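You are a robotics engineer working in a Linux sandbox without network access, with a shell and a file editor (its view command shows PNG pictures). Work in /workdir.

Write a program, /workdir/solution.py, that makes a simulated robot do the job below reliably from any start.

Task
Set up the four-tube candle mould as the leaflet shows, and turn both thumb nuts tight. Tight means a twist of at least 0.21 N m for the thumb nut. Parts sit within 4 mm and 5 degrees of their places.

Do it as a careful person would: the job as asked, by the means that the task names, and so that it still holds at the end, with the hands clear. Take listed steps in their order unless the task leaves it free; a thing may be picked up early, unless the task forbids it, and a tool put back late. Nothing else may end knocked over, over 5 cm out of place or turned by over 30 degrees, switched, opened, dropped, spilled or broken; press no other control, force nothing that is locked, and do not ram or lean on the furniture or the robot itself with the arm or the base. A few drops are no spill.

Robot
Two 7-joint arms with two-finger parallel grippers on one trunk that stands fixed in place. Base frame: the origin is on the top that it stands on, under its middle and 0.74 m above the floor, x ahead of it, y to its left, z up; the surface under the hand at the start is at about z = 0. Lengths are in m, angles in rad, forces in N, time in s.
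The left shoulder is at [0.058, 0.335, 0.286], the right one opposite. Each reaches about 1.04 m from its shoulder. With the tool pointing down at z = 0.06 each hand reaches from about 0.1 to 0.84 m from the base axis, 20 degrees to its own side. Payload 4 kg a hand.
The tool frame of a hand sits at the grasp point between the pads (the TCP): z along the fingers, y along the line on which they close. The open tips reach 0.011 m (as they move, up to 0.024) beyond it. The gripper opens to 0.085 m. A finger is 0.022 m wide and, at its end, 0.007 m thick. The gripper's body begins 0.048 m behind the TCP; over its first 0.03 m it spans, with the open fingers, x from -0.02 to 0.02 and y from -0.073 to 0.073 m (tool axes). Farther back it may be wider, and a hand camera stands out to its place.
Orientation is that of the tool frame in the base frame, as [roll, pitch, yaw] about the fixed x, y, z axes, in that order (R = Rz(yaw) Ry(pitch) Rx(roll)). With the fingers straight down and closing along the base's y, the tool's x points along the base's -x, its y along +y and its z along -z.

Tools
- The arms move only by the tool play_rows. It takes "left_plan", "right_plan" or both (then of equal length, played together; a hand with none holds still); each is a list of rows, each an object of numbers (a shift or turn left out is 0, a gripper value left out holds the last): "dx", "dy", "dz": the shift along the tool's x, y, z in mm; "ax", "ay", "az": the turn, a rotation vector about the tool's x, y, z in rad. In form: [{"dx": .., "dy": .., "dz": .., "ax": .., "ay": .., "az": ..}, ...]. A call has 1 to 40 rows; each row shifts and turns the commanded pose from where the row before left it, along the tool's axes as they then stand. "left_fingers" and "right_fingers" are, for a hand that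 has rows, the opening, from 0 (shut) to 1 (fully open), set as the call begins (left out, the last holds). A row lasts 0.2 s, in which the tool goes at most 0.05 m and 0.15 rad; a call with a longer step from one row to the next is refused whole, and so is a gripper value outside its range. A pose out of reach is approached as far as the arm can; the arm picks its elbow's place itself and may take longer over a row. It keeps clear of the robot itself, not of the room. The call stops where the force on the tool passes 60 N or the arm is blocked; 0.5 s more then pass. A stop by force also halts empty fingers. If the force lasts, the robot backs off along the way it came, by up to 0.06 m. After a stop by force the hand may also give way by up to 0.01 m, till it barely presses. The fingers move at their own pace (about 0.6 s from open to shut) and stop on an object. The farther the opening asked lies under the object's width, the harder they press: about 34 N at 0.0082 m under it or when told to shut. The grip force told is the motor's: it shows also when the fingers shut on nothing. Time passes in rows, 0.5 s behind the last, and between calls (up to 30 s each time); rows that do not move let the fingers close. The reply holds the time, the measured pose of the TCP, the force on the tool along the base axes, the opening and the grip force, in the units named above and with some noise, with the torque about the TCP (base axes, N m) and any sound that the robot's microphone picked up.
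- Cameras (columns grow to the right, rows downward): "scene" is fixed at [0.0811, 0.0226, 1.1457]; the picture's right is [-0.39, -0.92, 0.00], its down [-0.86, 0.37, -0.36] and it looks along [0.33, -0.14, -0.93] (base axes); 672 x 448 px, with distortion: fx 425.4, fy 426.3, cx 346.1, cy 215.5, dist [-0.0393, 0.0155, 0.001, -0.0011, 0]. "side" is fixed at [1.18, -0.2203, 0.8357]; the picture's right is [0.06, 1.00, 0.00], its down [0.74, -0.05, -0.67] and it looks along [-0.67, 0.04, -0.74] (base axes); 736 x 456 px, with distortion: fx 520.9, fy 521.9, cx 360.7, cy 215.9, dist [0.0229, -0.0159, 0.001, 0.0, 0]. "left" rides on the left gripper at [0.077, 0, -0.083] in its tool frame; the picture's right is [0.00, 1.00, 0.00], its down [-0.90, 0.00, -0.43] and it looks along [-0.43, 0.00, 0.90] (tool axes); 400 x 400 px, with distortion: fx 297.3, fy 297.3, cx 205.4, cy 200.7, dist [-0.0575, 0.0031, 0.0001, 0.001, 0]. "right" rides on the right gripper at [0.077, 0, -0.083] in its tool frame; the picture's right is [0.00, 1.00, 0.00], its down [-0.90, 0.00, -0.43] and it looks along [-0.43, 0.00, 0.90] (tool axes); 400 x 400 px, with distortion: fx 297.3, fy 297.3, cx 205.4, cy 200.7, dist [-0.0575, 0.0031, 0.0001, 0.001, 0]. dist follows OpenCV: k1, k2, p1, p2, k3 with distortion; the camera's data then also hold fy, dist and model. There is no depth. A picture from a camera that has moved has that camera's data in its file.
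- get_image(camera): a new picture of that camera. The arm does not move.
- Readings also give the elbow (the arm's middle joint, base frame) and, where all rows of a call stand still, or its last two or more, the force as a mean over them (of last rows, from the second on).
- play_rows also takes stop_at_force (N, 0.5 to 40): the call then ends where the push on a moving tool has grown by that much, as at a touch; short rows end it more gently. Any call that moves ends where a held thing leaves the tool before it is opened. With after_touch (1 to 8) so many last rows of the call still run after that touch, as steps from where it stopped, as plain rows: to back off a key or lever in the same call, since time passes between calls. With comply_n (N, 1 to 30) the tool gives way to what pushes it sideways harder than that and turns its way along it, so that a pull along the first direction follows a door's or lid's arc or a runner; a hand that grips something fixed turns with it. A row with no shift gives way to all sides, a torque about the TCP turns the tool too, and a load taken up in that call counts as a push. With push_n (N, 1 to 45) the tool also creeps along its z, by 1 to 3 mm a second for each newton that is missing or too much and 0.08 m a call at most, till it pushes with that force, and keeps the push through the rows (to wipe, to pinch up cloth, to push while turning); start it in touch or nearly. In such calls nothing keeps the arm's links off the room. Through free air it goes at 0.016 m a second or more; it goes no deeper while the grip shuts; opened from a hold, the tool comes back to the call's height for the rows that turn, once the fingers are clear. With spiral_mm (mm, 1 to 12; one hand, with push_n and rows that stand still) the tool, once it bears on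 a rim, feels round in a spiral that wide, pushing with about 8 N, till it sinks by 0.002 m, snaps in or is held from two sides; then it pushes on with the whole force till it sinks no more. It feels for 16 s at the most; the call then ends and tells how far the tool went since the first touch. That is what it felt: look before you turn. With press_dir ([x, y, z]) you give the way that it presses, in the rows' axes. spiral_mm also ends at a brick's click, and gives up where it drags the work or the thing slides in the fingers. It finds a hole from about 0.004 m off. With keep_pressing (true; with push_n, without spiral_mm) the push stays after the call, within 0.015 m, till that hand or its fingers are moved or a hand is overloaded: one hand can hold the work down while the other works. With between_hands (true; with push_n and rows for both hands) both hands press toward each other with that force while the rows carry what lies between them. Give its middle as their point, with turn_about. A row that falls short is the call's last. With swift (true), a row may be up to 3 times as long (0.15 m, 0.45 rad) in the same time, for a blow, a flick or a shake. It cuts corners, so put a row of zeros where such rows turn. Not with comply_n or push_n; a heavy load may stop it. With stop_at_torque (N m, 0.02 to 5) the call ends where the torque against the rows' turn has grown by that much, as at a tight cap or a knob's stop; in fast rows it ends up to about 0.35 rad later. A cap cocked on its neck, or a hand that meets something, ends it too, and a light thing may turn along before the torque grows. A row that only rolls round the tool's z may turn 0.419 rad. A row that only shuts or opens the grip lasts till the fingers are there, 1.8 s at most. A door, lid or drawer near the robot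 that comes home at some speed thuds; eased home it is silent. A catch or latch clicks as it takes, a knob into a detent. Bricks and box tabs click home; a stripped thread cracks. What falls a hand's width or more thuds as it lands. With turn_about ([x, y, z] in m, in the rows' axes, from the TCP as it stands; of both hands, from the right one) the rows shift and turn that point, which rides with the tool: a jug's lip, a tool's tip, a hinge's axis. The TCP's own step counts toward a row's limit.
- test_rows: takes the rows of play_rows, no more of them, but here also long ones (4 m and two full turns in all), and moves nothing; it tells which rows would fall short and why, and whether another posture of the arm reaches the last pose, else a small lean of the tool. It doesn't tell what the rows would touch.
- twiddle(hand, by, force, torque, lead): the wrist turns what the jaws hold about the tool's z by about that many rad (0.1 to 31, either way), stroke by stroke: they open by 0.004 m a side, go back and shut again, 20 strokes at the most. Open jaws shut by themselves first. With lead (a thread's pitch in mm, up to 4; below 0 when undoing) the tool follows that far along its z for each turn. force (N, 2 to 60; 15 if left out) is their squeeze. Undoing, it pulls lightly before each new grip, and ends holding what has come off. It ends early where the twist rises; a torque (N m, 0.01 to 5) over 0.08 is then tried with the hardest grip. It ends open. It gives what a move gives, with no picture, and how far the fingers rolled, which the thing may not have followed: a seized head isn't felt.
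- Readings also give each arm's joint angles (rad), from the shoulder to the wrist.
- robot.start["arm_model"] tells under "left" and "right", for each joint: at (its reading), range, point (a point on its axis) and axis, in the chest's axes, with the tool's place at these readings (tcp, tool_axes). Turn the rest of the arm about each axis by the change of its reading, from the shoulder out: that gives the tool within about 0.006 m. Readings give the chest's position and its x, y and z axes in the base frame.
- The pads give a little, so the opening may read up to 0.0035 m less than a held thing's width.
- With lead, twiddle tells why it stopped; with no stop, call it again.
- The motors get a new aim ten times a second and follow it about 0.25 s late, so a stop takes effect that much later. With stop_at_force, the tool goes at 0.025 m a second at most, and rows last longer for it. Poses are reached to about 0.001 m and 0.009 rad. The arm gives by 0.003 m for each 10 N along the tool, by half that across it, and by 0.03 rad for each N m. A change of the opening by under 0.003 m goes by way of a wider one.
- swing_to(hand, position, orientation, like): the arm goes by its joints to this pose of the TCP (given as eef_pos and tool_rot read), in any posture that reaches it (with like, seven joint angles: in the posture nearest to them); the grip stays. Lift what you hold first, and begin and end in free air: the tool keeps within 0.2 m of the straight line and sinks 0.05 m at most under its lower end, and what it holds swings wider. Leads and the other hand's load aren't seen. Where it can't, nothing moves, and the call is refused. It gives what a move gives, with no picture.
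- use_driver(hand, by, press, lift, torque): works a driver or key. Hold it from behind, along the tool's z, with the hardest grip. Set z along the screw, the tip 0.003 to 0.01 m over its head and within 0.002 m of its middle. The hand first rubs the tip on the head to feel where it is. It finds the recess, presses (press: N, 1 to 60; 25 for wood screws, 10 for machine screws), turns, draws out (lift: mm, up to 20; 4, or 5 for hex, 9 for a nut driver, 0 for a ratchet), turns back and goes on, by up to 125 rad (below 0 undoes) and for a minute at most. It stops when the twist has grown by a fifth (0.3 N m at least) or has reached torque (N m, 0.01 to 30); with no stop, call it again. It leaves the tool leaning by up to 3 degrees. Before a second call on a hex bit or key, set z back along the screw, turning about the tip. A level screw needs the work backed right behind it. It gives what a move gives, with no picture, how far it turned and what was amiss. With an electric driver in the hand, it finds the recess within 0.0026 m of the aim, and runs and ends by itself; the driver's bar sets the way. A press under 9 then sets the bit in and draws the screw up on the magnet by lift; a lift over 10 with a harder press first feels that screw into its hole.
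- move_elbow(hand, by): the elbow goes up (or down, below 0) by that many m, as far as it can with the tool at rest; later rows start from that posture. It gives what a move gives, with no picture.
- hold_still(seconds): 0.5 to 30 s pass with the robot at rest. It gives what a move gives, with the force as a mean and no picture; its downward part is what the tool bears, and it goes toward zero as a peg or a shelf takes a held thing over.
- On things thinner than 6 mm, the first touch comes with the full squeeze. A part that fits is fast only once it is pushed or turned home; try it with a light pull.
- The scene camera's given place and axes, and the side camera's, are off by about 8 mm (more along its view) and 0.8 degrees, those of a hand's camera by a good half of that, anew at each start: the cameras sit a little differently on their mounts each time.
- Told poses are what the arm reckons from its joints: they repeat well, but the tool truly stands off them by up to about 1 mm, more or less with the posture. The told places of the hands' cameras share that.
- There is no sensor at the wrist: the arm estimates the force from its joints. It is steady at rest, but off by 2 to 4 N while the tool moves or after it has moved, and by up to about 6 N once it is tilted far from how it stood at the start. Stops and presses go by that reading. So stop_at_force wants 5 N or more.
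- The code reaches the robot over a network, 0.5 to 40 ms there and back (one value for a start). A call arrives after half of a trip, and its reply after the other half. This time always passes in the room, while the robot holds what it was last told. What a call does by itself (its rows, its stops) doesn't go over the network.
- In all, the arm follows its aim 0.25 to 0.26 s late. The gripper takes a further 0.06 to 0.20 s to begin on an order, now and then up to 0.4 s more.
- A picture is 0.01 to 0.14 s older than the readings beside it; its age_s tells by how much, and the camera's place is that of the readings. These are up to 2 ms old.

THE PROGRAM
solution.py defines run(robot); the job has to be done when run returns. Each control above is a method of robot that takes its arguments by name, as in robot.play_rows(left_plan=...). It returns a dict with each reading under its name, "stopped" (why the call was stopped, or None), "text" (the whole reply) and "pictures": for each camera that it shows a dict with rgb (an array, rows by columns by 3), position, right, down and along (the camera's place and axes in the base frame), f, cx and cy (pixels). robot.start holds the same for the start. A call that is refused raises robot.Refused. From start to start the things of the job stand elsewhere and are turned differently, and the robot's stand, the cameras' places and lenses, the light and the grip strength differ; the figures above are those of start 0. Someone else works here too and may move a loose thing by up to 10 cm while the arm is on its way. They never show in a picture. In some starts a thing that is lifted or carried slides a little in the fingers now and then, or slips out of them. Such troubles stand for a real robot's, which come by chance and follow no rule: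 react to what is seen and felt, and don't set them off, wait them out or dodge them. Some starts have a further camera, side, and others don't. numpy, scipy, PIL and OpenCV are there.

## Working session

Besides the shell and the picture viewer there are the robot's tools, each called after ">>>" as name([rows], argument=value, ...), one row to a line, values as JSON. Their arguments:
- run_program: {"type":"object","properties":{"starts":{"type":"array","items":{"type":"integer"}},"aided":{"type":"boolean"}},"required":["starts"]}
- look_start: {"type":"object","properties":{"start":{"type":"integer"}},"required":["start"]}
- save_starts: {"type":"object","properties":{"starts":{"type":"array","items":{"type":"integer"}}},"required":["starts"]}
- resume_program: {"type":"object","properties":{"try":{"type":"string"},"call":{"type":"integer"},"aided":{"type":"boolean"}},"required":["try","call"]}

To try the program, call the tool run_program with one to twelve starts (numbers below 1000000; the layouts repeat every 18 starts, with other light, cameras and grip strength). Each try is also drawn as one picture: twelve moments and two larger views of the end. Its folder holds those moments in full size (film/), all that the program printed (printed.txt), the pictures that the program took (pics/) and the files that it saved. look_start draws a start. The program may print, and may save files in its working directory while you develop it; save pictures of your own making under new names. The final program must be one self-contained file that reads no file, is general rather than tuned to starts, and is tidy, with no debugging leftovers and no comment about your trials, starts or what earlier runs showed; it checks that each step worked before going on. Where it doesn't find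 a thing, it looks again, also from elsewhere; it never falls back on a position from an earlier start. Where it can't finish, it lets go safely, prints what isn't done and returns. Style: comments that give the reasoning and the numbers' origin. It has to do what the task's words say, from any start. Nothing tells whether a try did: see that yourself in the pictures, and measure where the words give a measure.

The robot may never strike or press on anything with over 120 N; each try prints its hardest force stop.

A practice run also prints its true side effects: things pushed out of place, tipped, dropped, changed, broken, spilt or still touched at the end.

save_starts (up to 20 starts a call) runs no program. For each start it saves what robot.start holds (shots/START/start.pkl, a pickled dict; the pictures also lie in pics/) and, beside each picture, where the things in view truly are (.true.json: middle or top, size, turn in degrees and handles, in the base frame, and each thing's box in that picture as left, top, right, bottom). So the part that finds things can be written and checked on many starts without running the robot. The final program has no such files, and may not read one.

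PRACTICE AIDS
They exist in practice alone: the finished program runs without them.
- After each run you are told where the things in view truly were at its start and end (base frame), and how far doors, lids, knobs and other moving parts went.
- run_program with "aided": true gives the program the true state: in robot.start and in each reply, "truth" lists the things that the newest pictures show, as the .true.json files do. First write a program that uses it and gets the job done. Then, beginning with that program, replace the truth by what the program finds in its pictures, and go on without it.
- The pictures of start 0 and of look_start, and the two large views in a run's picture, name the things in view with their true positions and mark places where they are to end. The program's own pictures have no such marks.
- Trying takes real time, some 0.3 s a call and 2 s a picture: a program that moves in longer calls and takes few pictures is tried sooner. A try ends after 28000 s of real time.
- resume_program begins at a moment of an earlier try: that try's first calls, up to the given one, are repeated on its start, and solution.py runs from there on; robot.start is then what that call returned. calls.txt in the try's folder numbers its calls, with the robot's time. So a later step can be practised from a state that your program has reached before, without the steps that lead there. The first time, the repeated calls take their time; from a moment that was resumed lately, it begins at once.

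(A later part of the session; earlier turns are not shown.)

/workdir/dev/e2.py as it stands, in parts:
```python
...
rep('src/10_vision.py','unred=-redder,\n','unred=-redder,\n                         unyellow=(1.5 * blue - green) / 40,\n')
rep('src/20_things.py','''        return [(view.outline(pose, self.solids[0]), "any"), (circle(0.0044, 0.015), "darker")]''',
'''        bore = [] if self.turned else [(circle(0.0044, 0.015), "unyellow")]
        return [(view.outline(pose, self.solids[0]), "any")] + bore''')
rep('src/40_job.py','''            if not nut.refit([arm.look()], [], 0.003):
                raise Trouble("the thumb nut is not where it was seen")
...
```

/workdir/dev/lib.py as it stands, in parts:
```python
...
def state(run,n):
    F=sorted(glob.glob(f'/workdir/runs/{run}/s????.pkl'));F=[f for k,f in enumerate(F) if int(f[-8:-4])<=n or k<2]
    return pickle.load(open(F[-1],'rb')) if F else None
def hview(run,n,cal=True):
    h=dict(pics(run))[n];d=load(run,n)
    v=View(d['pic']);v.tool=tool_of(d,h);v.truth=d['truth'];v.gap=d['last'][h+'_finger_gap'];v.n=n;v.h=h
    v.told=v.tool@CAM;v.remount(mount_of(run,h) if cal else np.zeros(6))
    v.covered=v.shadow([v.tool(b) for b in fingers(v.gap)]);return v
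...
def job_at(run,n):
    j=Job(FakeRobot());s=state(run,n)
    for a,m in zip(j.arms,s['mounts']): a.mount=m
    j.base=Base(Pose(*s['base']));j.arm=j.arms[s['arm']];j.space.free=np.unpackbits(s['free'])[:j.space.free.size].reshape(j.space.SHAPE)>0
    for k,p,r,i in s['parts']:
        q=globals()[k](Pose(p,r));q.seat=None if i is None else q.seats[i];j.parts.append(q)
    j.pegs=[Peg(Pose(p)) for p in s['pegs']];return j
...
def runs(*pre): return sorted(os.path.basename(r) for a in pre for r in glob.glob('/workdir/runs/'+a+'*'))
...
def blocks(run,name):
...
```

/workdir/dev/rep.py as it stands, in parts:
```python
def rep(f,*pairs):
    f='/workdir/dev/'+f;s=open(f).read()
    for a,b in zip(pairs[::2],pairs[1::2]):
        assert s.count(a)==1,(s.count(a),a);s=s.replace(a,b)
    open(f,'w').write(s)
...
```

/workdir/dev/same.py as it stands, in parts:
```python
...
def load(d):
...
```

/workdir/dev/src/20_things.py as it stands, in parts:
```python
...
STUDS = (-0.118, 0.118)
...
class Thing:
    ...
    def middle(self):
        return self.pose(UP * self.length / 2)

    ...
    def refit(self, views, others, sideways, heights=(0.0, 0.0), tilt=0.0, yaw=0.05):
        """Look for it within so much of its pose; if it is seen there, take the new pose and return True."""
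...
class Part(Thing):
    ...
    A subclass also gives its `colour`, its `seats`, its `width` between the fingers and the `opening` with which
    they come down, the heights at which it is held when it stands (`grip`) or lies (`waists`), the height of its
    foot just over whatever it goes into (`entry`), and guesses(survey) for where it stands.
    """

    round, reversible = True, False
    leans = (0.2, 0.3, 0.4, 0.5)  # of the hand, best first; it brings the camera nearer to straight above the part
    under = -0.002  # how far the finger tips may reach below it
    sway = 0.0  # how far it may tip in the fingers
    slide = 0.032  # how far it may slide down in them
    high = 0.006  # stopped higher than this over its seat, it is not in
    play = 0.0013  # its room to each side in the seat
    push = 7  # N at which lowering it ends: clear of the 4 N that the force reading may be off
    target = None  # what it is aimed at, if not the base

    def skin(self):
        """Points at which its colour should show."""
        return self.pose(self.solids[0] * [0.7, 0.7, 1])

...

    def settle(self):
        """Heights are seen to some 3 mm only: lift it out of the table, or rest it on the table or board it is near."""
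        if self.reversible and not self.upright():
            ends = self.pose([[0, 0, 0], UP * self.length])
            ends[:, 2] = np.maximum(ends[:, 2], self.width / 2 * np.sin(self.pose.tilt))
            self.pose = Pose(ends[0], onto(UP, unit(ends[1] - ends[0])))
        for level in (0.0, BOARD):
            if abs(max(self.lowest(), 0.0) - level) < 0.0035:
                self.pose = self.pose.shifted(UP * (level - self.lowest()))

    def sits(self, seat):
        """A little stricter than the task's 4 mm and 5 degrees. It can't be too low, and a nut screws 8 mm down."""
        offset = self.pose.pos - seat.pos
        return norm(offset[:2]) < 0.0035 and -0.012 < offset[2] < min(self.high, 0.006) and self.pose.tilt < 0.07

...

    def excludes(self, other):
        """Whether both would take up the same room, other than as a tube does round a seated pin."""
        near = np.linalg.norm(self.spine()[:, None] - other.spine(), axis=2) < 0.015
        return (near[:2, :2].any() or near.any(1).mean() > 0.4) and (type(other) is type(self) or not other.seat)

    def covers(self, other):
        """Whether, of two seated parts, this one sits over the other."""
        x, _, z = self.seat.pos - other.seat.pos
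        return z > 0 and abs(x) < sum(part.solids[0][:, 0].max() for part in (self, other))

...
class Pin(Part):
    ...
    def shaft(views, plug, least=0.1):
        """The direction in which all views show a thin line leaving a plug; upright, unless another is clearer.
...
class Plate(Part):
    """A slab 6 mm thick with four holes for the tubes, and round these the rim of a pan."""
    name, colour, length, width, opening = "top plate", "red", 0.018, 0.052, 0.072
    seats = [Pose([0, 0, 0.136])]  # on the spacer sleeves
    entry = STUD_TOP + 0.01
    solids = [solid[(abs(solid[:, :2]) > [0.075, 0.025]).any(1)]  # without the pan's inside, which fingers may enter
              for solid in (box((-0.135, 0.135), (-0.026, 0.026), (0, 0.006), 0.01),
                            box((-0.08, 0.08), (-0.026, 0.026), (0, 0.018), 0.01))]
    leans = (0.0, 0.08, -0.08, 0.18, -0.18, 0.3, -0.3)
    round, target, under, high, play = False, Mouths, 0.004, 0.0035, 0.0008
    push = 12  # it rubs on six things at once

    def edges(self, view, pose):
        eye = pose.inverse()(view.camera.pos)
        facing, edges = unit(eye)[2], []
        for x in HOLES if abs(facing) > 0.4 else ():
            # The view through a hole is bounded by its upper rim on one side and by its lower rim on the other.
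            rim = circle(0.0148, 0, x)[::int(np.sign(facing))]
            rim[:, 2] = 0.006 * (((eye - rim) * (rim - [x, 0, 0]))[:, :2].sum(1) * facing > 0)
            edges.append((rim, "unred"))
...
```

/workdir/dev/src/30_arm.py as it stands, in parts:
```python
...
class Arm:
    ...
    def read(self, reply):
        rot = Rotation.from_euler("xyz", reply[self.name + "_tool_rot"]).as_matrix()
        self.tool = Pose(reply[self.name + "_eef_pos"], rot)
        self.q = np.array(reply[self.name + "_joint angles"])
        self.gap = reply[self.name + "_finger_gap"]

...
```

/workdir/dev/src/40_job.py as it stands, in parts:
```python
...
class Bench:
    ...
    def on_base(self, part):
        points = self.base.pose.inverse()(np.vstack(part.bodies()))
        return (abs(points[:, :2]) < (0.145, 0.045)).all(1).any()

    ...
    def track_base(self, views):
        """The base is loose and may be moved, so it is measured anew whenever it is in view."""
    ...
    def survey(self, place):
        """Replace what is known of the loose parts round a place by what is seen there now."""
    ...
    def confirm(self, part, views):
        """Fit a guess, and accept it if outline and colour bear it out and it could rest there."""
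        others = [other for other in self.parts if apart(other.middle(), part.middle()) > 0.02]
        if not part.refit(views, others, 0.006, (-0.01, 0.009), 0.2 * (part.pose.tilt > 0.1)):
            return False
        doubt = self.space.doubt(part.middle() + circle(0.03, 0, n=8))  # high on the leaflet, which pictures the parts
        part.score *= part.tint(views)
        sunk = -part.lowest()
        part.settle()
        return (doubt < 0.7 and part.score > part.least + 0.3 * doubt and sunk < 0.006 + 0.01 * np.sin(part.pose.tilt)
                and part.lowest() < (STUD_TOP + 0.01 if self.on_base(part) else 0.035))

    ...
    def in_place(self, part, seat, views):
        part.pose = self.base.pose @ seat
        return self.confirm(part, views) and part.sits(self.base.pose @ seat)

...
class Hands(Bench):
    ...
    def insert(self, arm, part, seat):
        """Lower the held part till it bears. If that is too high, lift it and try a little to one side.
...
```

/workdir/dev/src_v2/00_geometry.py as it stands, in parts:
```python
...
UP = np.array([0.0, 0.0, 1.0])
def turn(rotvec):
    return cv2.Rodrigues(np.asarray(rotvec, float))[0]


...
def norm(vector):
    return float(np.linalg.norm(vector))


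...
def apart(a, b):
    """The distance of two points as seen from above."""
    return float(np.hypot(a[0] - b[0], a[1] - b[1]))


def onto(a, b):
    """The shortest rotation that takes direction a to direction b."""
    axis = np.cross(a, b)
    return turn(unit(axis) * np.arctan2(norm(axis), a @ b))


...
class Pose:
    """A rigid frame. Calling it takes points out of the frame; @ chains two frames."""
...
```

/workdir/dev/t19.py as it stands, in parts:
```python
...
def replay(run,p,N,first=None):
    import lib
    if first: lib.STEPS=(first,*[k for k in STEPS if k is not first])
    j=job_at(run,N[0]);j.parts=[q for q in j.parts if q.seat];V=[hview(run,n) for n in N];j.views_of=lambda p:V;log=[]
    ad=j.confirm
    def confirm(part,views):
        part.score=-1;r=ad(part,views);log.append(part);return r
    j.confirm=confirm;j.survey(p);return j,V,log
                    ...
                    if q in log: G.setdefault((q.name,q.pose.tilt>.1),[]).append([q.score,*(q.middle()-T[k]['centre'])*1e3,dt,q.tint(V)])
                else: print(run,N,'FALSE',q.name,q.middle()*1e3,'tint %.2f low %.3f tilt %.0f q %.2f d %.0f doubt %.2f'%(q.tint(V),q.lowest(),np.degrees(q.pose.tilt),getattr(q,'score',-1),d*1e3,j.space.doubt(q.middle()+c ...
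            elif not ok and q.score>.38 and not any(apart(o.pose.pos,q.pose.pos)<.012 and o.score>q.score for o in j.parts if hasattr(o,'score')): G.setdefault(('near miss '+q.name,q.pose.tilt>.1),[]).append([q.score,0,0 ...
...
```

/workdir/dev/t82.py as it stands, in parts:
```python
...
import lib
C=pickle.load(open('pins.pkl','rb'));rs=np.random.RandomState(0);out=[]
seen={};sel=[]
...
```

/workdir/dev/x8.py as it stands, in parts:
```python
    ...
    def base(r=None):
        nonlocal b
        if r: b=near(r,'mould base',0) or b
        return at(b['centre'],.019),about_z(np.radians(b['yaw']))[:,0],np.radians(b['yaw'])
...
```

```bash
cd /workdir/dev; cat > /tmp/e.py <<'EOF'
import sys; sys.path.insert(0,'/workdir/dev')
from rep import *
rep('src/20_things.py','''    sway = 0.0  # how far it may tip in the fingers
''','''    sway = 0.0  # how far it may tip in the fingers
    cant = 0.0  # and how far in the mould, while it still looks level
''','''    push = 12  # it rubs on six things at once
''','''    cant, push = 0.03, 12  # it rubs on six things at once, and may hang on one
''','''    def excludes(self, other):
        return isinstance(other, Plate)
''','''    def settle(self):
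        roll = np.arctan2(*self.pose.rot[2, 1:])
        if abs(roll) < 0.17:  # narrow as it is, a roll of up to 10 degrees may be only an error of the fit
            self.pose = self.pose @ Pose(np.zeros(3), turn([-roll, 0, 0]))
        super().settle()

    def sits(self, seat):
        """The higher end tells: seated, it seems 2 to 4 mm too high; hanging on a stud or a tube, 7 mm."""
        rise = self.pose([[x, 0, 0] for x in STUDS])[:, 2].max() - seat.pos[2]
        return apart(self.pose.pos, seat.pos) < 0.0035 and abs(rise) < 0.0056 and self.pose.tilt < 0.07

    def excludes(self, other):
        return isinstance(other, Plate)
''')
rep('src/40_job.py','''        if not part.refit(views, others, 0.006, (-0.01, 0.009), 0.2 * (part.pose.tilt > 0.1)):
''','''        tilt = 0.2 if part.pose.tilt > 0.1 else part.cant * self.on_base(part)
        if not part.refit(views, others, 0.006, (-0.01, 0.009), tilt):
''')
EOF
python /tmp/e.py; awk 'length>120' src/*.py; cat > t95.py <<'EOF'
from clean import *
from t19 import replay
import re
for run in runs('023','024','025','035','036'):
    for N in blocks(run,'inspect top'):
        V=[hview(run,n) for n in N[:3]];j=job_at(run,N[0]);j.track_base(V);T=[t for t in V[0].truth or [] if t['name']=='top plate'];q=Plate(j.base.pose)
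        print(run[:3]+run[9:],'t%s'%T[0]['tilt'],int(j.in_place(q,Plate.seats[0],V)),'%.1f'%(q.pose([[x,0,0] for x in STUDS])[:,2].max()*1e3-136),end=' | ')
print()
G={}
for run in runs('024','025','035','036'):
    s=open(f'../runs/{run}/log.txt').read()
    for m in re.finditer(r'>> inspect (.*?) \n(?:(?!>>).)*?FIT confirm \1 q (\S+) .*?d \[(.*?)\].*?ttilt (\S+).*?\n(..)',s,re.S):
        d=np.array(m[3].split(),float)
        if m[5]=='<<': G.setdefault(m[1],[]).append([float(m[2]),norm(d[:2]),d[2]])
for k,g in G.items(): g=np.array(g);print(k,len(g),*[np.percentile(g[:,i],[0,2,50,98,100]) for i in range(3)])
EOF
export OMP_NUM_THREADS=1; python t95.py
```

```text
023306 t180 0 1.4 | 023308 t0 1 1.1 | 023317 t0 1 2.7 | 024306 t0 1 1.9 | 024308 t0 1 1.8 | 024313 t0 1 1.8 | 024314 t0 1 0.9 | 024317 t0 1 2.3 | 025301 t0 1 1.4 | 025303 t0 1 1.7 | 025307 t0 1 1.4 | 025316 t0 1 1.4 | 0351006 t0 1 0.9 | 0351020 t0 1 2.1 | 0351024 t0 1 1.2 | 0351027 t0 1 1.5 | 0351031 t0 1 2.5 | 0351038 t2 0 6.9 | 0351038 t0 1 1.8 | 0351067 t0 1 1.8 | 0351079 t0 1 2.1 | 0351097 t0 1 2.1 | 0351099 t0 1 3.7 | 0361002 t0 1 0.7 | 0361011 t0 1 1.1 | 0361016 t3 0 7.3 | 0361016 t0 1 1.7 | 0361025 t0 1 2.1 | 
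wick pin 114 [0.81 0.82 0.87 0.92 0.92] [0.   0.1  0.44 1.01 1.13] [-4.5  -3.97  0.8   3.67  4.6 ]
tube 122 [0.58 0.6  0.89 0.97 0.97] [0.22 0.32 0.86 1.81 2.06] [-1.4  -1.06  0.3   1.76  2.6 ]
spacer sleeve 54 [0.73 0.74 0.82 0.91 0.91] [0.1  0.23 0.71 1.21 1.41] [-1.   -0.69  0.5   2.07  2.2 ]
top plate 23 [0.89 0.89 0.95 0.97 0.97] [0.   0.04 0.63 1.06 1.06] [0.6  0.64 1.6  2.92 3.4 ]
thumb nut 45 [0.68 0.73 0.88 0.92 0.93] [0.1  0.1  0.36 1.29 1.46] [-1.7  -1.35  0.8   2.91  3.  ]
```

```bash
cd /workdir/dev; sed -i 's/seated, it seems 2 to 4 mm too high/seated, it seems 1 to 4 mm too high/' src/20_things.py; cat > t96.py <<'EOF'
# false or missed pins in all surveys made while pins were wanted
from clean import *
from t19 import replay
C=pickle.load(open('pins.pkl','rb'));n=0;cnt={};sel=[]
for run,p,N,T in C:
    s=state(run,N[0])
    if sum(k=='Pin' and i is not None for k,_,_,i in s['parts'])<4:
        cnt[run]=cnt.get(run,0)+1
        if cnt[run]<=12: sel.append((run,p,N))
for run,p,N in sel[int(sys.argv[1])::2]:
    j,V,log=replay(run,p,N);T=list({(t['name'],*t['centre']):t for v in V for t in v.truth or []}.values());n+=1
    for q in j.parts:
        if type(q) is Pin and not q.seat and min([norm(q.middle()-t['centre']) for t in T if t['name']=='wick pin'],default=1)>.012:
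            print('FALSE',run,N[0],np.round(q.pose(UP*.016),2),'off %.2f'%apart(q.pose.pos,p),'cov',j.ground.covers(q.pose(UP*.016)),'tilt %.0f q %.2f'%(np.degrees(q.pose.tilt),q.score),[t['name'] for t in T if apart(t['centre'],q.pose(UP*.016))<.03])
print(n)
EOF
export OMP_NUM_THREADS=1; time (python t96.py 0 > /tmp/a & python t96.py 1 >/tmp/b; wait); sort /tmp/a /tmp/b; python t87.py 037_start513 Plate .29 .19 500 530;  python t87.py 037_start501 Plate .28 .18 465 490
```

```text
72
73
FALSE 023_start314 31 [0.08 0.18 0.01] off 0.21 cov False tilt 96 q 0.39 ['thumb nut']
FALSE 024_start314 31 [0.09 0.18 0.02] off 0.21 cov False tilt 96 q 0.35 ['thumb nut']
FALSE 025_start303 314 [0.47 0.17 0.02] off 0.31 cov False tilt 96 q 0.39 ['thumb nut']
FALSE 025_start303 336 [0.47 0.18 0.01] off 0.33 cov False tilt 96 q 0.51 ['thumb nut']
FALSE 025_start303 342 [ 0.48 -0.05  0.03] off 0.23 cov True tilt 0 q 0.81 ['wick pin']
FALSE 025_start314 31 [0.09 0.18 0.02] off 0.21 cov False tilt 97 q 0.40 ['thumb nut']
FALSE 036_start1025 317 [0.09 0.19 0.02] off 0.17 cov True tilt 100 q 0.36 ['thumb nut']
[512, 514, 516] left [0.29 0.19] covers True kept [([294, 188, 31], 0, 0.94)] other [(0, 0.93), (0, 0.93), (0, 0.93), (0, 0.94), (0, 0.94), (0, 0.94), (0, 0.94), (0, 0.94), (0, 0.94), (84, 0.33), (0, 0.94), (0, 0.94), (0, 0.94), (84, 0.36), (0, 0.94), (0, 0.94), (84, 0.3), (0, 0.94)]
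[470, 472, 474] left [0.28 0.17] covers True kept [([278, 175, 32], 0, 0.94)] other [(0, 0.94), (0, 0.94), (0, 0.94), (0, 0.94), (0, 0.94), (12, 0.93), (0, 0.94), (0, 0.94), (0, 0.94), (0, 0.94), (0, 0.94), (0, 0.94), (0, 0.94), (0, 0.94), (0, 0.94), (5, 0.49)]
[477, 479, 481] left [ 0.43 -0.01] covers True kept [([278, 175, 34], 1, 0.84)] other [(0, 0.83), (0, 0.83), (0, 0.83), (1, 0.83), (1, 0.83), (130, 0.63), (1, 0.83), (1, 0.83), (131, 0.63), (1, 0.83), (1, 0.84), (19, 0.76), (135, 0.62), (1, 0.84), (1, 0.83), (129, 0.63), (1, 0.84), (1, 0.84), (118, 0.66), (127, 0.64)]
[483, 485, 487] left [ 0.43 -0.01] covers True kept [([279, 175, 33], 1, 0.86)] other [(0, 0.86), (0, 0.86), (0, 0.86), (1, 0.86), (1, 0.86), (126, 0.69), (1, 0.86), (1, 0.86), (127, 0.68), (1, 0.86), (127, 0.68), (1, 0.86), (1, 0.86), (126, 0.69), (1, 0.86), (1, 0.86), (119, 0.69), (126, 0.68)]
real	2m35.510s
user	4m35.182s
sys	0m6.758s
```

```bash
cd /workdir/dev; ls src; wc -l src/*.py; grep -n "def guesses" -A45 src/*.py | sed -n 1,200p
```

```text
00_geometry.py
10_vision.py
20_things.py
30_arm.py
40_job.py
  147 src/00_geometry.py
  343 src/10_vision.py
  495 src/20_things.py
  306 src/30_arm.py
  649 src/40_job.py
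 1940 total
src/20_things.py:286:    def guesses(cls, survey, least=0.1):
src/20_things.py-287-        for spot in survey.spots(survey.ring(survey.plans("brass", 0.024).mean(0), 0, 0.013), 0.22):
src/20_things.py-288-            plug = survey.middle_of("brass", at(spot, 0.024), 0.02)
src/20_things.py-289-            axis = cls.shaft(survey.views, plug, least)
src/20_things.py-290-            yield Pose(plug - axis * 0.016, onto(UP, axis))
src/20_things.py-291-
src/20_things.py-292-    @classmethod
src/20_things.py-293-    def fallen(cls, survey, places):
src/20_things.py-294-        return [pose for pose in cls.guesses(survey, 0.05) if pose.tilt > 1.0]  # the grey shaft is faint on a board
src/20_things.py-295-
src/20_things.py-296-
src/20_things.py-297-class Tube(Part):
src/20_things.py-298-    """Its polished wall mirrors what is round it, so from above it is known by its dark mouth in a bright rim."""
src/20_things.py-299-
src/20_things.py-300-    name, colour, length, width, opening = "tube", "grey", 0.12, 0.027, 0.044
src/20_things.py-301-    seats = [Pose([x, 0, PERCH]) for x in HOLES]
src/20_things.py-302-    grip, waists, entry = 0.091, (0.05, 0.032, 0.015), 0.045
src/20_things.py-303-    solids = [drum(0.0135, 0, 0.12)]
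src/20_things.py-304-    reversible, play = True, 0.003
src/20_things.py-305-
src/20_things.py-306-    def skin(self):
src/20_things.py-307-        return self.pose(circle(0.0128, 0.12))
src/20_things.py-308-
src/20_things.py-309-    def tint(self, views):
src/20_things.py-310-        return super().tint(views) if self.pose.tilt < 0.6 else self.fill(views)
src/20_things.py-311-
src/20_things.py-312-    def edges(self, view, pose):
src/20_things.py-313-        if pose.tilt > 0.6:  # lying, its flanks mirror the table, and only the upper four fifths look grey
src/20_things.py-314-            return [(view.outline(pose, self.solids[0] * [0.8, 0.8, 1] + pose.rot[2] * 0.005), "hue")]
src/20_things.py-315-        if unit(view.camera.pos - pose(UP * 0.12)) @ pose.axis < 0.55:  # too slanting a view for the mouth
src/20_things.py-316-            return [(view.outline(pose, self.solids[0]), "any")]
src/20_things.py-317-        return [(circle(0.012, 0.12), "darker")]
src/20_things.py-318-
src/20_things.py-319-    @classmethod
src/20_things.py:320:    def guesses(cls, survey, level=BOARD / 2):
src/20_things.py-321-        mouths = [survey.ring(plan, 0.012, 0.0145) - survey.ring(plan, 0.005, 0.0105)
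src/20_things.py-322-                  for plan in survey.plans("lighter", 0.12 + level)]
src/20_things.py-323-        return [Pose(at(spot, level)) for spot in survey.spots(np.min(mouths, 0), 0.5)]
src/20_things.py-324-
src/20_things.py-325-    @classmethod
src/20_things.py-326-    def fallen(cls, survey, places):
src/20_things.py-327-        for pose in cls.guesses(survey, PERCH):
src/20_things.py-328-            yield pose
src/20_things.py-329-            mouth = pose(UP * cls.length)
src/20_things.py-330-            for place in places:  # knocked, it leans out of its seat by up to 30 degrees, held by the pin's stub
src/20_things.py-331-                if 0.01 < apart(mouth, place.pos) < 0.07:
src/20_things.py-332-                    yield Pose(mouth, onto(UP, unit(mouth - at(place.pos, 0.012)))) @ Pose(-UP * cls.length)
src/20_things.py-333-        yield from map(cls.along, survey.bars("greyer", 0.011, 0.12))
src/20_things.py-334-
src/20_things.py-335-
src/20_things.py-336-class Spacer(Part):
src/20_things.py-337-    name, colour, length, width, opening = "spacer sleeve", "black", 0.117, 0.019, 0.038
src/20_things.py-338-    seats = [Pose([x, 0, BASE_TOP]) for x in STUDS]
src/20_things.py-339-    grip, waists, entry = 0.091, (0.05, 0.032, 0.015), STUD_TOP + 0.008
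src/20_things.py-340-    solids = [drum(0.0095, 0, 0.117)]
src/20_things.py-341-    leans = (0.2, 0.0, 0.35, -0.2, 0.5)
src/20_things.py-342-    reversible, sway, play, high, least = True, 0.02, 0.002, 0.012, 0.5
src/20_things.py-343-    tint = Part.fill
src/20_things.py-344-
src/20_things.py-345-    def edges(self, view, pose):
src/20_things.py-346-        # Its bore, black on black, shows only from close above.
src/20_things.py-347-        bore = [(circle(0.0052, 0.117), "darker")] if norm(view.camera.pos - pose(UP * 0.2)) < 0.08 else []
src/20_things.py-348-        return [(view.outline(pose, self.solids[0]), "darker")] + bore
src/20_things.py-349-
src/20_things.py-350-    @classmethod
src/20_things.py:351:    def guesses(cls, survey, level=BOARD / 2):
src/20_things.py-352-        column = np.min([survey.plans("black", level + z) for z in (0.02, 0.06, 0.105)], (0, 1))
src/20_things.py-353-        return [Pose(at(spot, level)) for spot in survey.spots(survey.ring(column, 0, 0.008), 0.5)]
src/20_things.py-354-
src/20_things.py-355-    @classmethod
src/20_things.py-356-    def fallen(cls, survey, places):
src/20_things.py-357-        return chain(cls.guesses(survey, PERCH), map(cls.along, survey.bars("black", 0.0095, 0.117)))
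src/20_things.py-358-
src/20_things.py-359-
src/20_things.py-360-class Plate(Part):
src/20_things.py-361-    """A slab 6 mm thick with four holes for the tubes, and round these the rim of a pan."""
src/20_things.py-362-
src/20_things.py-363-    name, colour, length, width, opening = "top plate", "red", 0.018, 0.052, 0.072
src/20_things.py-364-    seats = [Pose([0, 0, 0.136])]  # on the spacer sleeves
src/20_things.py-365-    entry = STUD_TOP + 0.01
src/20_things.py-366-    solids = [solid[(abs(solid[:, :2]) > [0.075, 0.025]).any(1)]  # without the pan's inside, which fingers may enter
src/20_things.py-367-              for solid in (box((-0.135, 0.135), (-0.026, 0.026), (0, 0.006), 0.01),
src/20_things.py-368-                            box((-0.08, 0.08), (-0.026, 0.026), (0, 0.018), 0.01))]
src/20_things.py-369-    leans = (0.0, 0.08, -0.08, 0.18, -0.18, 0.3, -0.3)
src/20_things.py-370-    round, target, under, high, play = False, Mouths, 0.004, 0.0035, 0.0008
src/20_things.py-371-    cant, push = 0.03, 12  # it rubs on six things at once, and may hang on one
src/20_things.py-372-
src/20_things.py-373-    def edges(self, view, pose):
src/20_things.py-374-        eye = pose.inverse()(view.camera.pos)
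src/20_things.py-375-        facing, edges = unit(eye)[2], []
src/20_things.py-376-        for x in HOLES if abs(facing) > 0.4 else ():
src/20_things.py-377-            # The view through a hole is bounded by its upper rim on one side and by its lower rim on the other.
src/20_things.py-378-            rim = circle(0.0148, 0, x)[::int(np.sign(facing))]
src/20_things.py-379-            rim[:, 2] = 0.006 * (((eye - rim) * (rim - [x, 0, 0]))[:, :2].sum(1) * facing > 0)
src/20_things.py-380-            edges.append((rim, "unred"))
src/20_things.py-381-        slab, pan = [view.outline(pose, solid) for solid in self.solids]
src/20_things.py-382-        outline = stretches(slab, abs(slab[:, 0]) > 0.095)
src/20_things.py-383-        if abs(facing) < 0.6:
src/20_things.py-384-            outline += stretches(pan, abs(pan[:, 0]) < 0.075)
src/20_things.py-385-        return edges + [(stretch, "redder") for stretch in outline]
src/20_things.py-386-
src/20_things.py-387-    def walls(self, views, z):
src/20_things.py-388-        """How clearly each view shows a line across the plate at each end of the pan."""
src/20_things.py-389-        shifts = ticks(-0.006, 0.006, 0.001)[:, None] * self.pose.rot[:, 0]
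src/20_things.py-390-        walls = [self.pose(np.linspace((x, -0.02, z), (x, 0.02, z), 12)) for x in (-0.0785, 0.0785)]
src/20_things.py-391-        sums = [view.agreement(wall, "any", shifts, 0) for view, wall in product(views, walls)]
src/20_things.py-392-        return [total.max() / 12 for total, count in sums if count.min() == 12]
src/20_things.py-393-
src/20_things.py-394-    def tint(self, views):
src/20_things.py-395-        # Only the pan's end walls tell the top from the underside: they score 0.9, a plain face 0.35.
src/20_things.py-396-        for z, side in ((0.0, -1), (0.018, 1)):
--
src/20_things.py:437:    def guesses(cls, survey):
src/20_things.py-438-        for view in survey.views:  # on its rack, the slab's top is 0.025 m high
src/20_things.py-439-            yield from (pose.shifted(-UP * 0.006) for pose in slabs(view, "red", 0.025, 0.27, 0.052))
src/20_things.py-440-
src/20_things.py-441-    @classmethod
src/20_things.py-442-    def fallen(cls, survey, places):
src/20_things.py-443-        for bar, roll in product(survey.bars("red", 0.026, 0.27, (0.012, 0.045, 0.09, 0.16), 1), range(8)):
src/20_things.py-444-            # None of these is quite level, because only a tilted guess has its tilt fitted.
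src/20_things.py-445-            yield bar @ Pose(np.zeros(3), turn([0.11 + roll * np.pi / 4, 0, 0])) @ Pose(-UP * 0.006)
src/20_things.py-446-
src/20_things.py-447-
src/20_things.py-448-class Nut(Part):
src/20_things.py-449-    """A knurled disc 10 mm thick on a boss 5 mm high."""
src/20_things.py-450-
src/20_things.py-451-    name, colour, length, width, opening = "thumb nut", "brass", 0.015, 0.03, 0.046
src/20_things.py-452-    seats = [Pose([x, 0, 0.1495]) for x in STUDS]  # where it rests on the start of the thread
src/20_things.py-453-    grip, waists, entry = 0.010, (0.010,), STUD_TOP + 0.008
src/20_things.py-454-    solids = [np.vstack([drum(0.0146, 0.005, 0.015), circle(0.009, 0)])]
src/20_things.py-455-    leans = (0.0, -0.2, 0.2, -0.35, 0.35, -0.5, 0.5, -0.65)
src/20_things.py-456-    target, slide = Stud, 0.012
src/20_things.py-457-    turned = 0.0  # how far the fingers have rolled it
src/20_things.py-458-
src/20_things.py-459-    def edges(self, view, pose):
src/20_things.py-460-        eye = pose.inverse()(view.camera.pos)
src/20_things.py-461-        raised, between_pads = pose.pos[2] > 0.1, norm(eye) < 0.14
src/20_things.py-462-        # On the mould it stands out from the red plate by its colour, and the stud fills its hole.
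src/20_things.py-463-        edges = [(view.outline(pose, self.solids[0]), "brassier" if raised and not between_pads else "any")]
src/20_things.py-464-        if unit(eye)[2] > 0.3 and (between_pads or not raised):
src/20_things.py-465-            edges.append((circle(0.0044, 0.015), "unyellow" if raised else "darker"))
src/20_things.py-466-        if unit(eye)[2] < -0.3:
src/20_things.py-467-            edges.append((circle(0.0044, 0)[::-1], "darker"))
src/20_things.py-468-        return edges
src/20_things.py-469-
src/20_things.py-470-    def faces_agree(self, views):
src/20_things.py-471-        """Whether the ring of the boss shows on what is taken for its underside, and not on its top."""
src/20_things.py-472-        for z, side in ((0.0, -1), (0.015, 1)):
src/20_things.py-473-            total, count = sum((view.agreement(self.pose(circle(0.009, z)), "any", np.zeros((1, 3)), 0)[:, 0]
src/20_things.py-474-                                for view in self.facing(views, side, 0.3)), np.zeros(2))
src/20_things.py-475-            if count > 20 and (total / count > 0.16) != (side < 0):
src/20_things.py-476-                return False
src/20_things.py-477-        return True
src/20_things.py-478-
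src/20_things.py-479-    @staticmethod
src/20_things.py-480-    def attitudes(middle):
src/20_things.py-481-        """Poses about one middle: upright, tilted, on edge and upside down."""
src/20_things.py-482-        rings = [circle(np.sin(tilt), np.cos(tilt), n=count) for tilt, count in ((0.6, 5), (np.pi / 2, 8), (2.5, 5))]
--
src/20_things.py:487:    def guesses(cls, survey):
src/20_things.py-488-        for spot in survey.spots(survey.ring(survey.plans("brass", 0.016).mean(0), 0.006, 0.014), 0.22):
src/20_things.py-489-            yield Pose(at(spot, BOARD / 2))
src/20_things.py-490-
src/20_things.py-491-    @classmethod
src/20_things.py-492-    def fallen(cls, survey, places):
src/20_things.py-493-        for z in (0.016, 0.15):  # on the table, on the plate
src/20_things.py-494-            for spot in survey.spots(survey.ring(survey.plans("brass", z).min(0), 0, 0.014), 0.15):
src/20_things.py-495-                yield from cls.attitudes(survey.middle_of("brass", at(spot, z), 0.022))
```

```bash
cd /workdir/dev; sed -n 1,296p src/20_things.py
```

```text
# --------------------------------------------------------------------------------------------------- the mould

HOLES = (-0.057, -0.019, 0.019, 0.057)  # along the base, from its middle
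STUDS = (-0.118, 0.118)
BASE_TOP = 0.019  # this and the following are heights over the table
STUD_TOP = 0.164
BOARD = 0.009  # the top of the blue boards on which the parts are kept
PERCH = 0.023  # the flange of a seated wick pin, on which its tube stands
CLEAR = 0.195  # loads are carried 3 cm over the studs, and no higher than need be, as they may slip
TALL = 0.29  # clears the standing leaflet (0.265)


class Thing:
    """Something of known shape. Its frame is at the middle of its foot, with z up as it sits in the mould.

    A subclass gives `solids` (convex clouds of points) and edges(view, pose): the lines of points that a view
    should show, each with the name of the map that falls outward across it.
    """

    name, solids, length, round = "", [], 0.0, False
    least = 0.45  # the support from which it counts as seen: about half of what a clean outline gets

    def __init__(self, pose):
        self.pose = pose
        self.seat = None  # its place in the base's frame, once it is known to sit there
        self.score = 0.0

    def bodies(self):
        return [self.pose(solid) for solid in self.solids]

    def lowest(self):
        return min(body[:, 2].min() for body in self.bodies())

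    def highest(self):
        return max(body[:, 2].max() for body in self.bodies())

    def middle(self):
        return self.pose(UP * self.length / 2)

    def marks(self, view, pose):
        """The edges by which it is recognised."""
        return self.edges(view, pose)

    def refit(self, views, others, sideways, heights=(0.0, 0.0), tilt=0.0, yaw=0.05):
        """Look for it within so much of its pose; if it is seen there, take the new pose and return True."""
        if not views:
            return False
        solids = [body for other in others if other is not self for body in other.bodies()
                  if body[:, 2].max() > self.lowest() + 0.004]
        # First the best of all shifts, in steps just under the blur's 2 px and with a slight liking for small ones.
        step = 1.8 * norm(self.middle() - views[0].camera.pos) / views[0].lens[0, 0]
        shifts = box((-sideways, sideways), (-sideways, sideways), np.divide(heights, 2), step) * [1, 1, 2]
        ranges = np.array([sideways, sideways, heights[1] - heights[0]]) + 1e-6
        scores = support(views, self.marks, self.pose, solids, shifts) - 0.06 * ((shifts / ranges) ** 2).sum(1)
        yaw = 0.0 if self.round and self.pose.tilt < 0.3 else yaw
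        reaches = (5, 4, 3, 2, 1.5) if tilt or yaw else (1.5, 1.5, 1.0)
        pose = fit(views, self.edges, self.pose, [*ranges / 4, tilt, tilt, yaw], reaches, solids,
                   self.length / 2, shifts[scores.argmax()])
        self.score = support(views, self.marks, pose, solids)[0]
        seen = self.score > min(self.least, Thing.least)
        if seen:
            self.pose = pose
        return seen


def slabs(view, colour, z, length, width):
    """The poses of the patches of about that size; side faces and a wrong z make a patch some cm larger."""
    return [pose for long, wide, area, pose in view.patches(colour, z)
            if -0.04 < long - length < 0.07 and abs(wide - width) < 0.03 and area > 0.5 * length * width]


class Base(Thing):
    name = "mould base"
    solids = [box((-0.14, 0.14), (-0.04, 0.04), (0, BASE_TOP), 0.0065)]
    solids += [drum(0.004, BASE_TOP, STUD_TOP, x) for x in STUDS]

    def marks(self, view, pose):
        return [(view.outline(pose, self.solids[0]), "greener")]

    def edges(self, view, pose):
        return self.marks(view, pose) + [(circle(0.0053, BASE_TOP, x, 16), "darker") for x in HOLES]


class Mouths(Thing):
    """The mouths of the four seated tubes, at which the plate is aimed through its holes."""

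    name = "row of tubes"
    solids = [circle(0.012, 0.143, x) for x in HOLES]

    def edges(self, view, pose):
        return [(mouth, "darker") for mouth in self.solids]


class Stud(Thing):
    """The end of a stud above the plate, at which a nut is aimed."""

    name = "stud"
    solids = [np.vstack([drum(0.004, 0.142, STUD_TOP - 0.001), circle(0.003, STUD_TOP)])]

    def edges(self, view, pose):
        return [(view.outline(pose, self.solids[0]), "any")]


class Peg(Thing):
    """The holder that is left on a board where a part stood; the fingers have to miss it."""

    solids = [drum(0.012, 0, 0.014)]


class Part(Thing):
    """A thing that has to be put into the mould.

    A subclass also gives its `colour`, its `seats`, its `width` between the fingers and the `opening` with which
    they come down, the heights at which it is held when it stands (`grip`) or lies (`waists`), the height of its
    foot just over whatever it goes into (`entry`), and guesses(survey) for where it stands.
    """

    round, reversible = True, False
    leans = (0.2, 0.3, 0.4, 0.5)  # of the hand, best first; it brings the camera nearer to straight above the part
    under = -0.002  # how far the finger tips may reach below it
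    sway = 0.0  # how far it may tip in the fingers
    cant = 0.0  # and how far in the mould, while it still looks level
    slide = 0.032  # how far it may slide down in them
    high = 0.006  # stopped higher than this over its seat, it is not in
    play = 0.0013  # its room to each side in the seat
    push = 7  # N at which lowering it ends: clear of the 4 N that the force reading may be off
    target = None  # what it is aimed at, if not the base

    def skin(self):
        """Points at which its colour should show."""
        return self.pose(self.solids[0] * [0.7, 0.7, 1])

    def spine(self):
        return self.pose(UP * np.linspace(0.008, self.length - 0.004, 20)[:, None])

    def tint(self, views):
        """From 0 to 1, how far it looks right inside its outline. Metal mirrors, so a fifth of its colour will do."""
        return min(1.0, 5 * max(view.sample(self.colour, view.project(self.skin())).mean() for view in views))

    def fill(self, views):
        """The share of its length that has its colour in most views."""
        return np.median([view.sample(self.colour, view.project(self.spine())) for view in views], 0).mean()

    def facing(self, views, side, least):
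        """The views that look onto its top (side 1) or its underside (side -1)."""
        return [view for view in views if side * unit(view.camera.pos - self.pose.pos) @ self.pose.axis > least]

    def silhouette(self, view):
        return view.shadow(self.bodies())

    def settle(self):
        """Heights are seen to some 3 mm only: lift it out of the table, or rest it on the table or board it is near."""
        if self.reversible and not self.upright():
            ends = self.pose([[0, 0, 0], UP * self.length])
            ends[:, 2] = np.maximum(ends[:, 2], self.width / 2 * np.sin(self.pose.tilt))
            self.pose = Pose(ends[0], onto(UP, unit(ends[1] - ends[0])))
        for level in (0.0, BOARD):
            if abs(max(self.lowest(), 0.0) - level) < 0.0035:
                self.pose = self.pose.shifted(UP * (level - self.lowest()))

    def sits(self, seat):
        """A little stricter than the task's 4 mm and 5 degrees. It can't be too low, and a nut screws 8 mm down."""
        offset = self.pose.pos - seat.pos
        return norm(offset[:2]) < 0.0035 and -0.012 < offset[2] < min(self.high, 0.006) and self.pose.tilt < 0.07

    def refit_held(self, view):
        """Measure it in the hand. One view can't tell a slide from a shift, so the likelier slide is tried first."""
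        held = self.pose
        if self.slide and self.refit([view], [], 0.0, (-self.slide, 0.002)) and norm(self.pose.pos - held.pos) < 0.002:
            self.pose = held
        return self.refit([view], [], 0.003, tilt=self.sway)

    def excludes(self, other):
        """Whether both would take up the same room, other than as a tube does round a seated pin."""
        near = np.linalg.norm(self.spine()[:, None] - other.spine(), axis=2) < 0.015
        return (near[:2, :2].any() or near.any(1).mean() > 0.4) and (type(other) is type(self) or not other.seat)

    def covers(self, other):
        """Whether, of two seated parts, this one sits over the other."""
        x, _, z = self.seat.pos - other.seat.pos
        return z > 0 and abs(x) < sum(part.solids[0][:, 0].max() for part in (self, other))

    def upright(self):
        return self.pose.tilt < 0.5

    def spins(self):
        """The turns about its axis that change nothing."""
        count = 16 if self.round else 2
        return np.arange(count) * 2 * np.pi / count

    def ways(self):
        """Ways to take it: (its pose, the tool's rotation, the spot between the pads, a dislike)."""
        if self.upright():
            for lean, spin in product(self.leans, self.spins()):
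                yield self.pose, self.pose.rot @ attitude(spin, lean), UP * self.grip, 5 * abs(lean - self.leans[0])
            return
        # Lying, it is taken across its lower half, which leaves its head to the other hand.
        ends = [self.pose, self.pose @ Pose(UP * self.length, turn([np.pi, 0, 0]))][:1 + self.reversible]
        for pose, sense, lean, roll in product(ends, (1, -1), (0, 0.3, -0.3, 0.6, -0.6), self.spins()):
            rot = turn(pose.axis * roll) @ attitude(heading(pose.axis * sense), lean)
            if abs(rot[2, 1]) < 0.4 and rot[2, 2] < -0.7:  # fingers nearly level, tool within 45 degrees of down
                for height in self.waists:
                    yield pose, rot, UP * height, 6 * abs(rot[2, 1]) + 3 * abs(lean) + 30 * abs(height - self.waists[0])

    def jaws(self, grip):
        """The fingers' gap when they hold it, and when they come down."""
        return self.width, self.opening

    def grips(self):
        """Its pose, a grip (the tool's pose in its frame) and a dislike for each way, with the tips off the ground."""
        floor = self.lowest() - self.under
        for pose, rot, spot, dislike in self.ways():
            tool = Pose(pose(spot) - rot[:, 2] * PAD, rot)
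            tips = min(tool(body)[:, 2].min() for gap in self.jaws(pose.inverse() @ tool) for body in fingers(gap))
            yield pose, pose.inverse() @ tool.shifted(UP * max(0.0, floor - tips)), dislike

    def second_grips(self, grip):
        """Grips from its head end, with the fingers crosswise to those of the given one."""
        rots = [attitude(heading(grip.rot[:, 1] * side), self.leans[0]) for side in (1, -1)]
        return [Pose(UP * self.grip - rot[:, 2] * PAD, rot) for rot in rots]

    def counter_grips(self, grip):
        """The second grips that keep 5 mm from the first hand, also while that lets go."""
        hand = grip(np.vstack(halves(hand_boxes(self.jaws(grip)[0] + LOOSE), 0.008)))
        return (other for other in self.second_grips(grip) if clearance(other, self.width + WIDE, hand) > 0.005)

    @classmethod
    def fallen(cls, survey, places):
        """Guesses for where it lies after a fall or a knock; `places` are its vacant seats."""
        return []

    @classmethod
    def along(cls, bar):
        return bar @ Pose([-cls.length / 2, 0, 0], turn([0, np.pi / 2, 0]))


class Pin(Part):
    """A brass plug with a stub below it, which goes into the base, and a thin shaft above it."""

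    name, colour, length, width, opening = "wick pin", "brass", 0.144, 0.0032, 0.02
    seats = [Pose([x, 0, 0.009]) for x in HOLES]
    grip, waists, entry = 0.113, (0.05, 0.065, 0.08), 0.024
    slide, high = 0.0, 0.005  # its slide is felt, not seen: see Hands.gauge
    stub, flange = drum(0.004, 0, 0.01), drum(0.0141, 0.010, 0.014)
    cone = np.vstack([circle(0.0108, 0.014), circle(0.0095, 0.026)])
    solids = [np.vstack([flange, cone]), drum(0.0016, 0.026, 0.144), stub]

    @property
    def least(self):
        return Thing.least if self.pose.tilt < 0.15 else 0.35  # a shaft of 2 px makes a poor outline

    def edges(self, view, pose):
        far = norm(view.camera.pos - pose.pos) > 0.22  # from there on the shaft is under 4 px wide
        shaft = [(view.outline(pose, self.solids[1]), "thinner" if far else "any")] if pose.tilt > 0.15 else []
        if pose.tilt < 0.5:  # from above, the plug shows no steps
            return [(view.outline(pose, self.solids[0]), "any")] + shaft
        return [(piece, "hue") for piece in view.outlines(pose, (self.stub, self.flange, self.cone))] + shaft

    def tint(self, views):
        # A plug that is cocked in its hole has much the same outline, so the shaft has to tell.
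        leans = self.pose.tilt < 0.15 and self.shaft(views, self.pose(UP * 0.016))[2] < 0.985
        return 0.0 if leans else super().tint(views)

    @staticmethod
    def shaft(views, plug, least=0.1):
        """The direction in which all views show a thin line leaving a plug; upright, unless another is clearer.

        A shaft's contrast is mostly about 0.2, that of the wood's grain up to about 0.1.
        """
        height = np.linspace(1, -0.35, 8000)  # directions 2 degrees apart, on a golden spiral
        azimuth = np.arange(len(height)) * np.pi * (3 - np.sqrt(5))
        axes = np.column_stack([*(np.sqrt(1 - height ** 2) * [np.cos(azimuth), np.sin(azimuth)]), height])
        contrast = np.ones(len(axes))
        for view in views:
            pixels = view.project(plug + axes[:, None] * np.linspace(0.03, 0.12, 15)[:, None])
            across = unit(pixels[:, -1:] - pixels[:, :1])[..., ::-1] * [-2.5, 2.5]
            left, right = [view.sample("any", pixels) - view.sample("any", pixels + side) for side in (across, -across)]
            ridge = np.sqrt(np.clip((left * right).sum(2), 0, 0.3 ** 2))
            contrast *= (ridge * view.shows(pixels)).mean(1) ** (1 / len(views))
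        axis = axes[contrast.argmax()]
        return UP if axis[2] > 0.99 or contrast.max() < max(least, 1.5 * contrast[height > 0.998].max()) else axis

    @classmethod
    def guesses(cls, survey, least=0.1):
        for spot in survey.spots(survey.ring(survey.plans("brass", 0.024).mean(0), 0, 0.013), 0.22):
            plug = survey.middle_of("brass", at(spot, 0.024), 0.02)
            axis = cls.shaft(survey.views, plug, least)
            yield Pose(plug - axis * 0.016, onto(UP, axis))

    @classmethod
    def fallen(cls, survey, places):
        return [pose for pose in cls.guesses(survey, 0.05) if pose.tilt > 1.0]  # the grey shaft is faint on a board
```

```bash
cd /workdir/dev; grep -n "def covers" -A10 src/*.py; cat t96.py; cat rep.py
```

```text
src/10_vision.py:247:    def covers(self, point):
src/10_vision.py-248-        return apart(point, self.middle) < self.HALF and all(view.shows(view.project(point)) for view in self.views)
src/10_vision.py-249-
src/10_vision.py-250-    def plans(self, name, z):
src/10_vision.py-251-        """A map as each view shows it at the height z."""
src/10_vision.py-252-        if z not in self.pixels:
src/10_vision.py-253-            self.pixels[z] = [view.project(self.grid + UP * z) for view in self.views]
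src/10_vision.py-254-        return np.array([view.sample(name, pixels) * view.shows(pixels)
src/10_vision.py-255-                         for view, pixels in zip(self.views, self.pixels[z])])
src/10_vision.py-256-
src/10_vision.py-257-    def mean(self, plan, inside, size):
--
src/20_things.py:180:    def covers(self, other):
src/20_things.py-181-        """Whether, of two seated parts, this one sits over the other."""
src/20_things.py-182-        x, _, z = self.seat.pos - other.seat.pos
src/20_things.py-183-        return z > 0 and abs(x) < sum(part.solids[0][:, 0].max() for part in (self, other))
src/20_things.py-184-
src/20_things.py-185-    def upright(self):
src/20_things.py-186-        return self.pose.tilt < 0.5
src/20_things.py-187-
src/20_things.py-188-    def spins(self):
src/20_things.py-189-        """The turns about its axis that change nothing."""
src/20_things.py-190-        count = 16 if self.round else 2
# false or missed pins in all surveys made while pins were wanted
from clean import *
from t19 import replay
C=pickle.load(open('pins.pkl','rb'));n=0;cnt={};sel=[]
for run,p,N,T in C:
    s=state(run,N[0])
    if sum(k=='Pin' and i is not None for k,_,_,i in s['parts'])<4:
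        cnt[run]=cnt.get(run,0)+1
        if cnt[run]<=12: sel.append((run,p,N))
for run,p,N in sel[int(sys.argv[1])::2]:
    j,V,log=replay(run,p,N);T=list({(t['name'],*t['centre']):t for v in V for t in v.truth or []}.values());n+=1
    for q in j.parts:
        if type(q) is Pin and not q.seat and min([norm(q.middle()-t['centre']) for t in T if t['name']=='wick pin'],default=1)>.012:
            print('FALSE',run,N[0],np.round(q.pose(UP*.016),2),'off %.2f'%apart(q.pose.pos,p),'cov',j.ground.covers(q.pose(UP*.016)),'tilt %.0f q %.2f'%(np.degrees(q.pose.tilt),q.score),[t['name'] for t in T if apart(t['centre'],q.pose(UP*.016))<.03])
print(n)
def rep(f,*pairs):
    f='/workdir/dev/'+f;s=open(f).read()
    for a,b in zip(pairs[::2],pairs[1::2]):
        assert s.count(a)==1,(s.count(a),a);s=s.replace(a,b)
    open(f,'w').write(s)
def repdef(f,name,new,after=''):
    import re
    f='/workdir/dev/'+f;s=open(f).read();o=s.index(after)
    m=re.compile(r'^( *)def '+name+r'\(',re.M).search(s,o);n=len(m[1])
    e=re.compile(r'\n\n+(?= {0,%d}\S)|\n\Z'%n).search(s,m.end())
    open(f,'w').write(s[:m.start()]+new.strip('\n')+s[e.start():])
```

```bash
cd /workdir/dev; export OMP_NUM_THREADS=1; python - <<'E'
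from rep import rep
rep('src/20_things.py','''            axis = cls.shaft(survey.views, plug, least)
            yield Pose(plug - axis * 0.016, onto(UP, axis))
''','''            if survey.covers(plug):
                axis = cls.shaft(survey.views, plug, least)
                yield Pose(plug - axis * 0.016, onto(UP, axis))
''')
E
awk 'length>120' src/*.py; ./build; (python t96.py 0 > o0.txt 2>&1 & python t96.py 1 > o1.txt 2>&1; wait); cat o0.txt o1.txt; timeout 250 python t24.py 0 5 9 13 | tail -20
```

```text
Still running in the background as job /tmp/bash_jobs.1000/0047fc715a22 (pid 15382).
```

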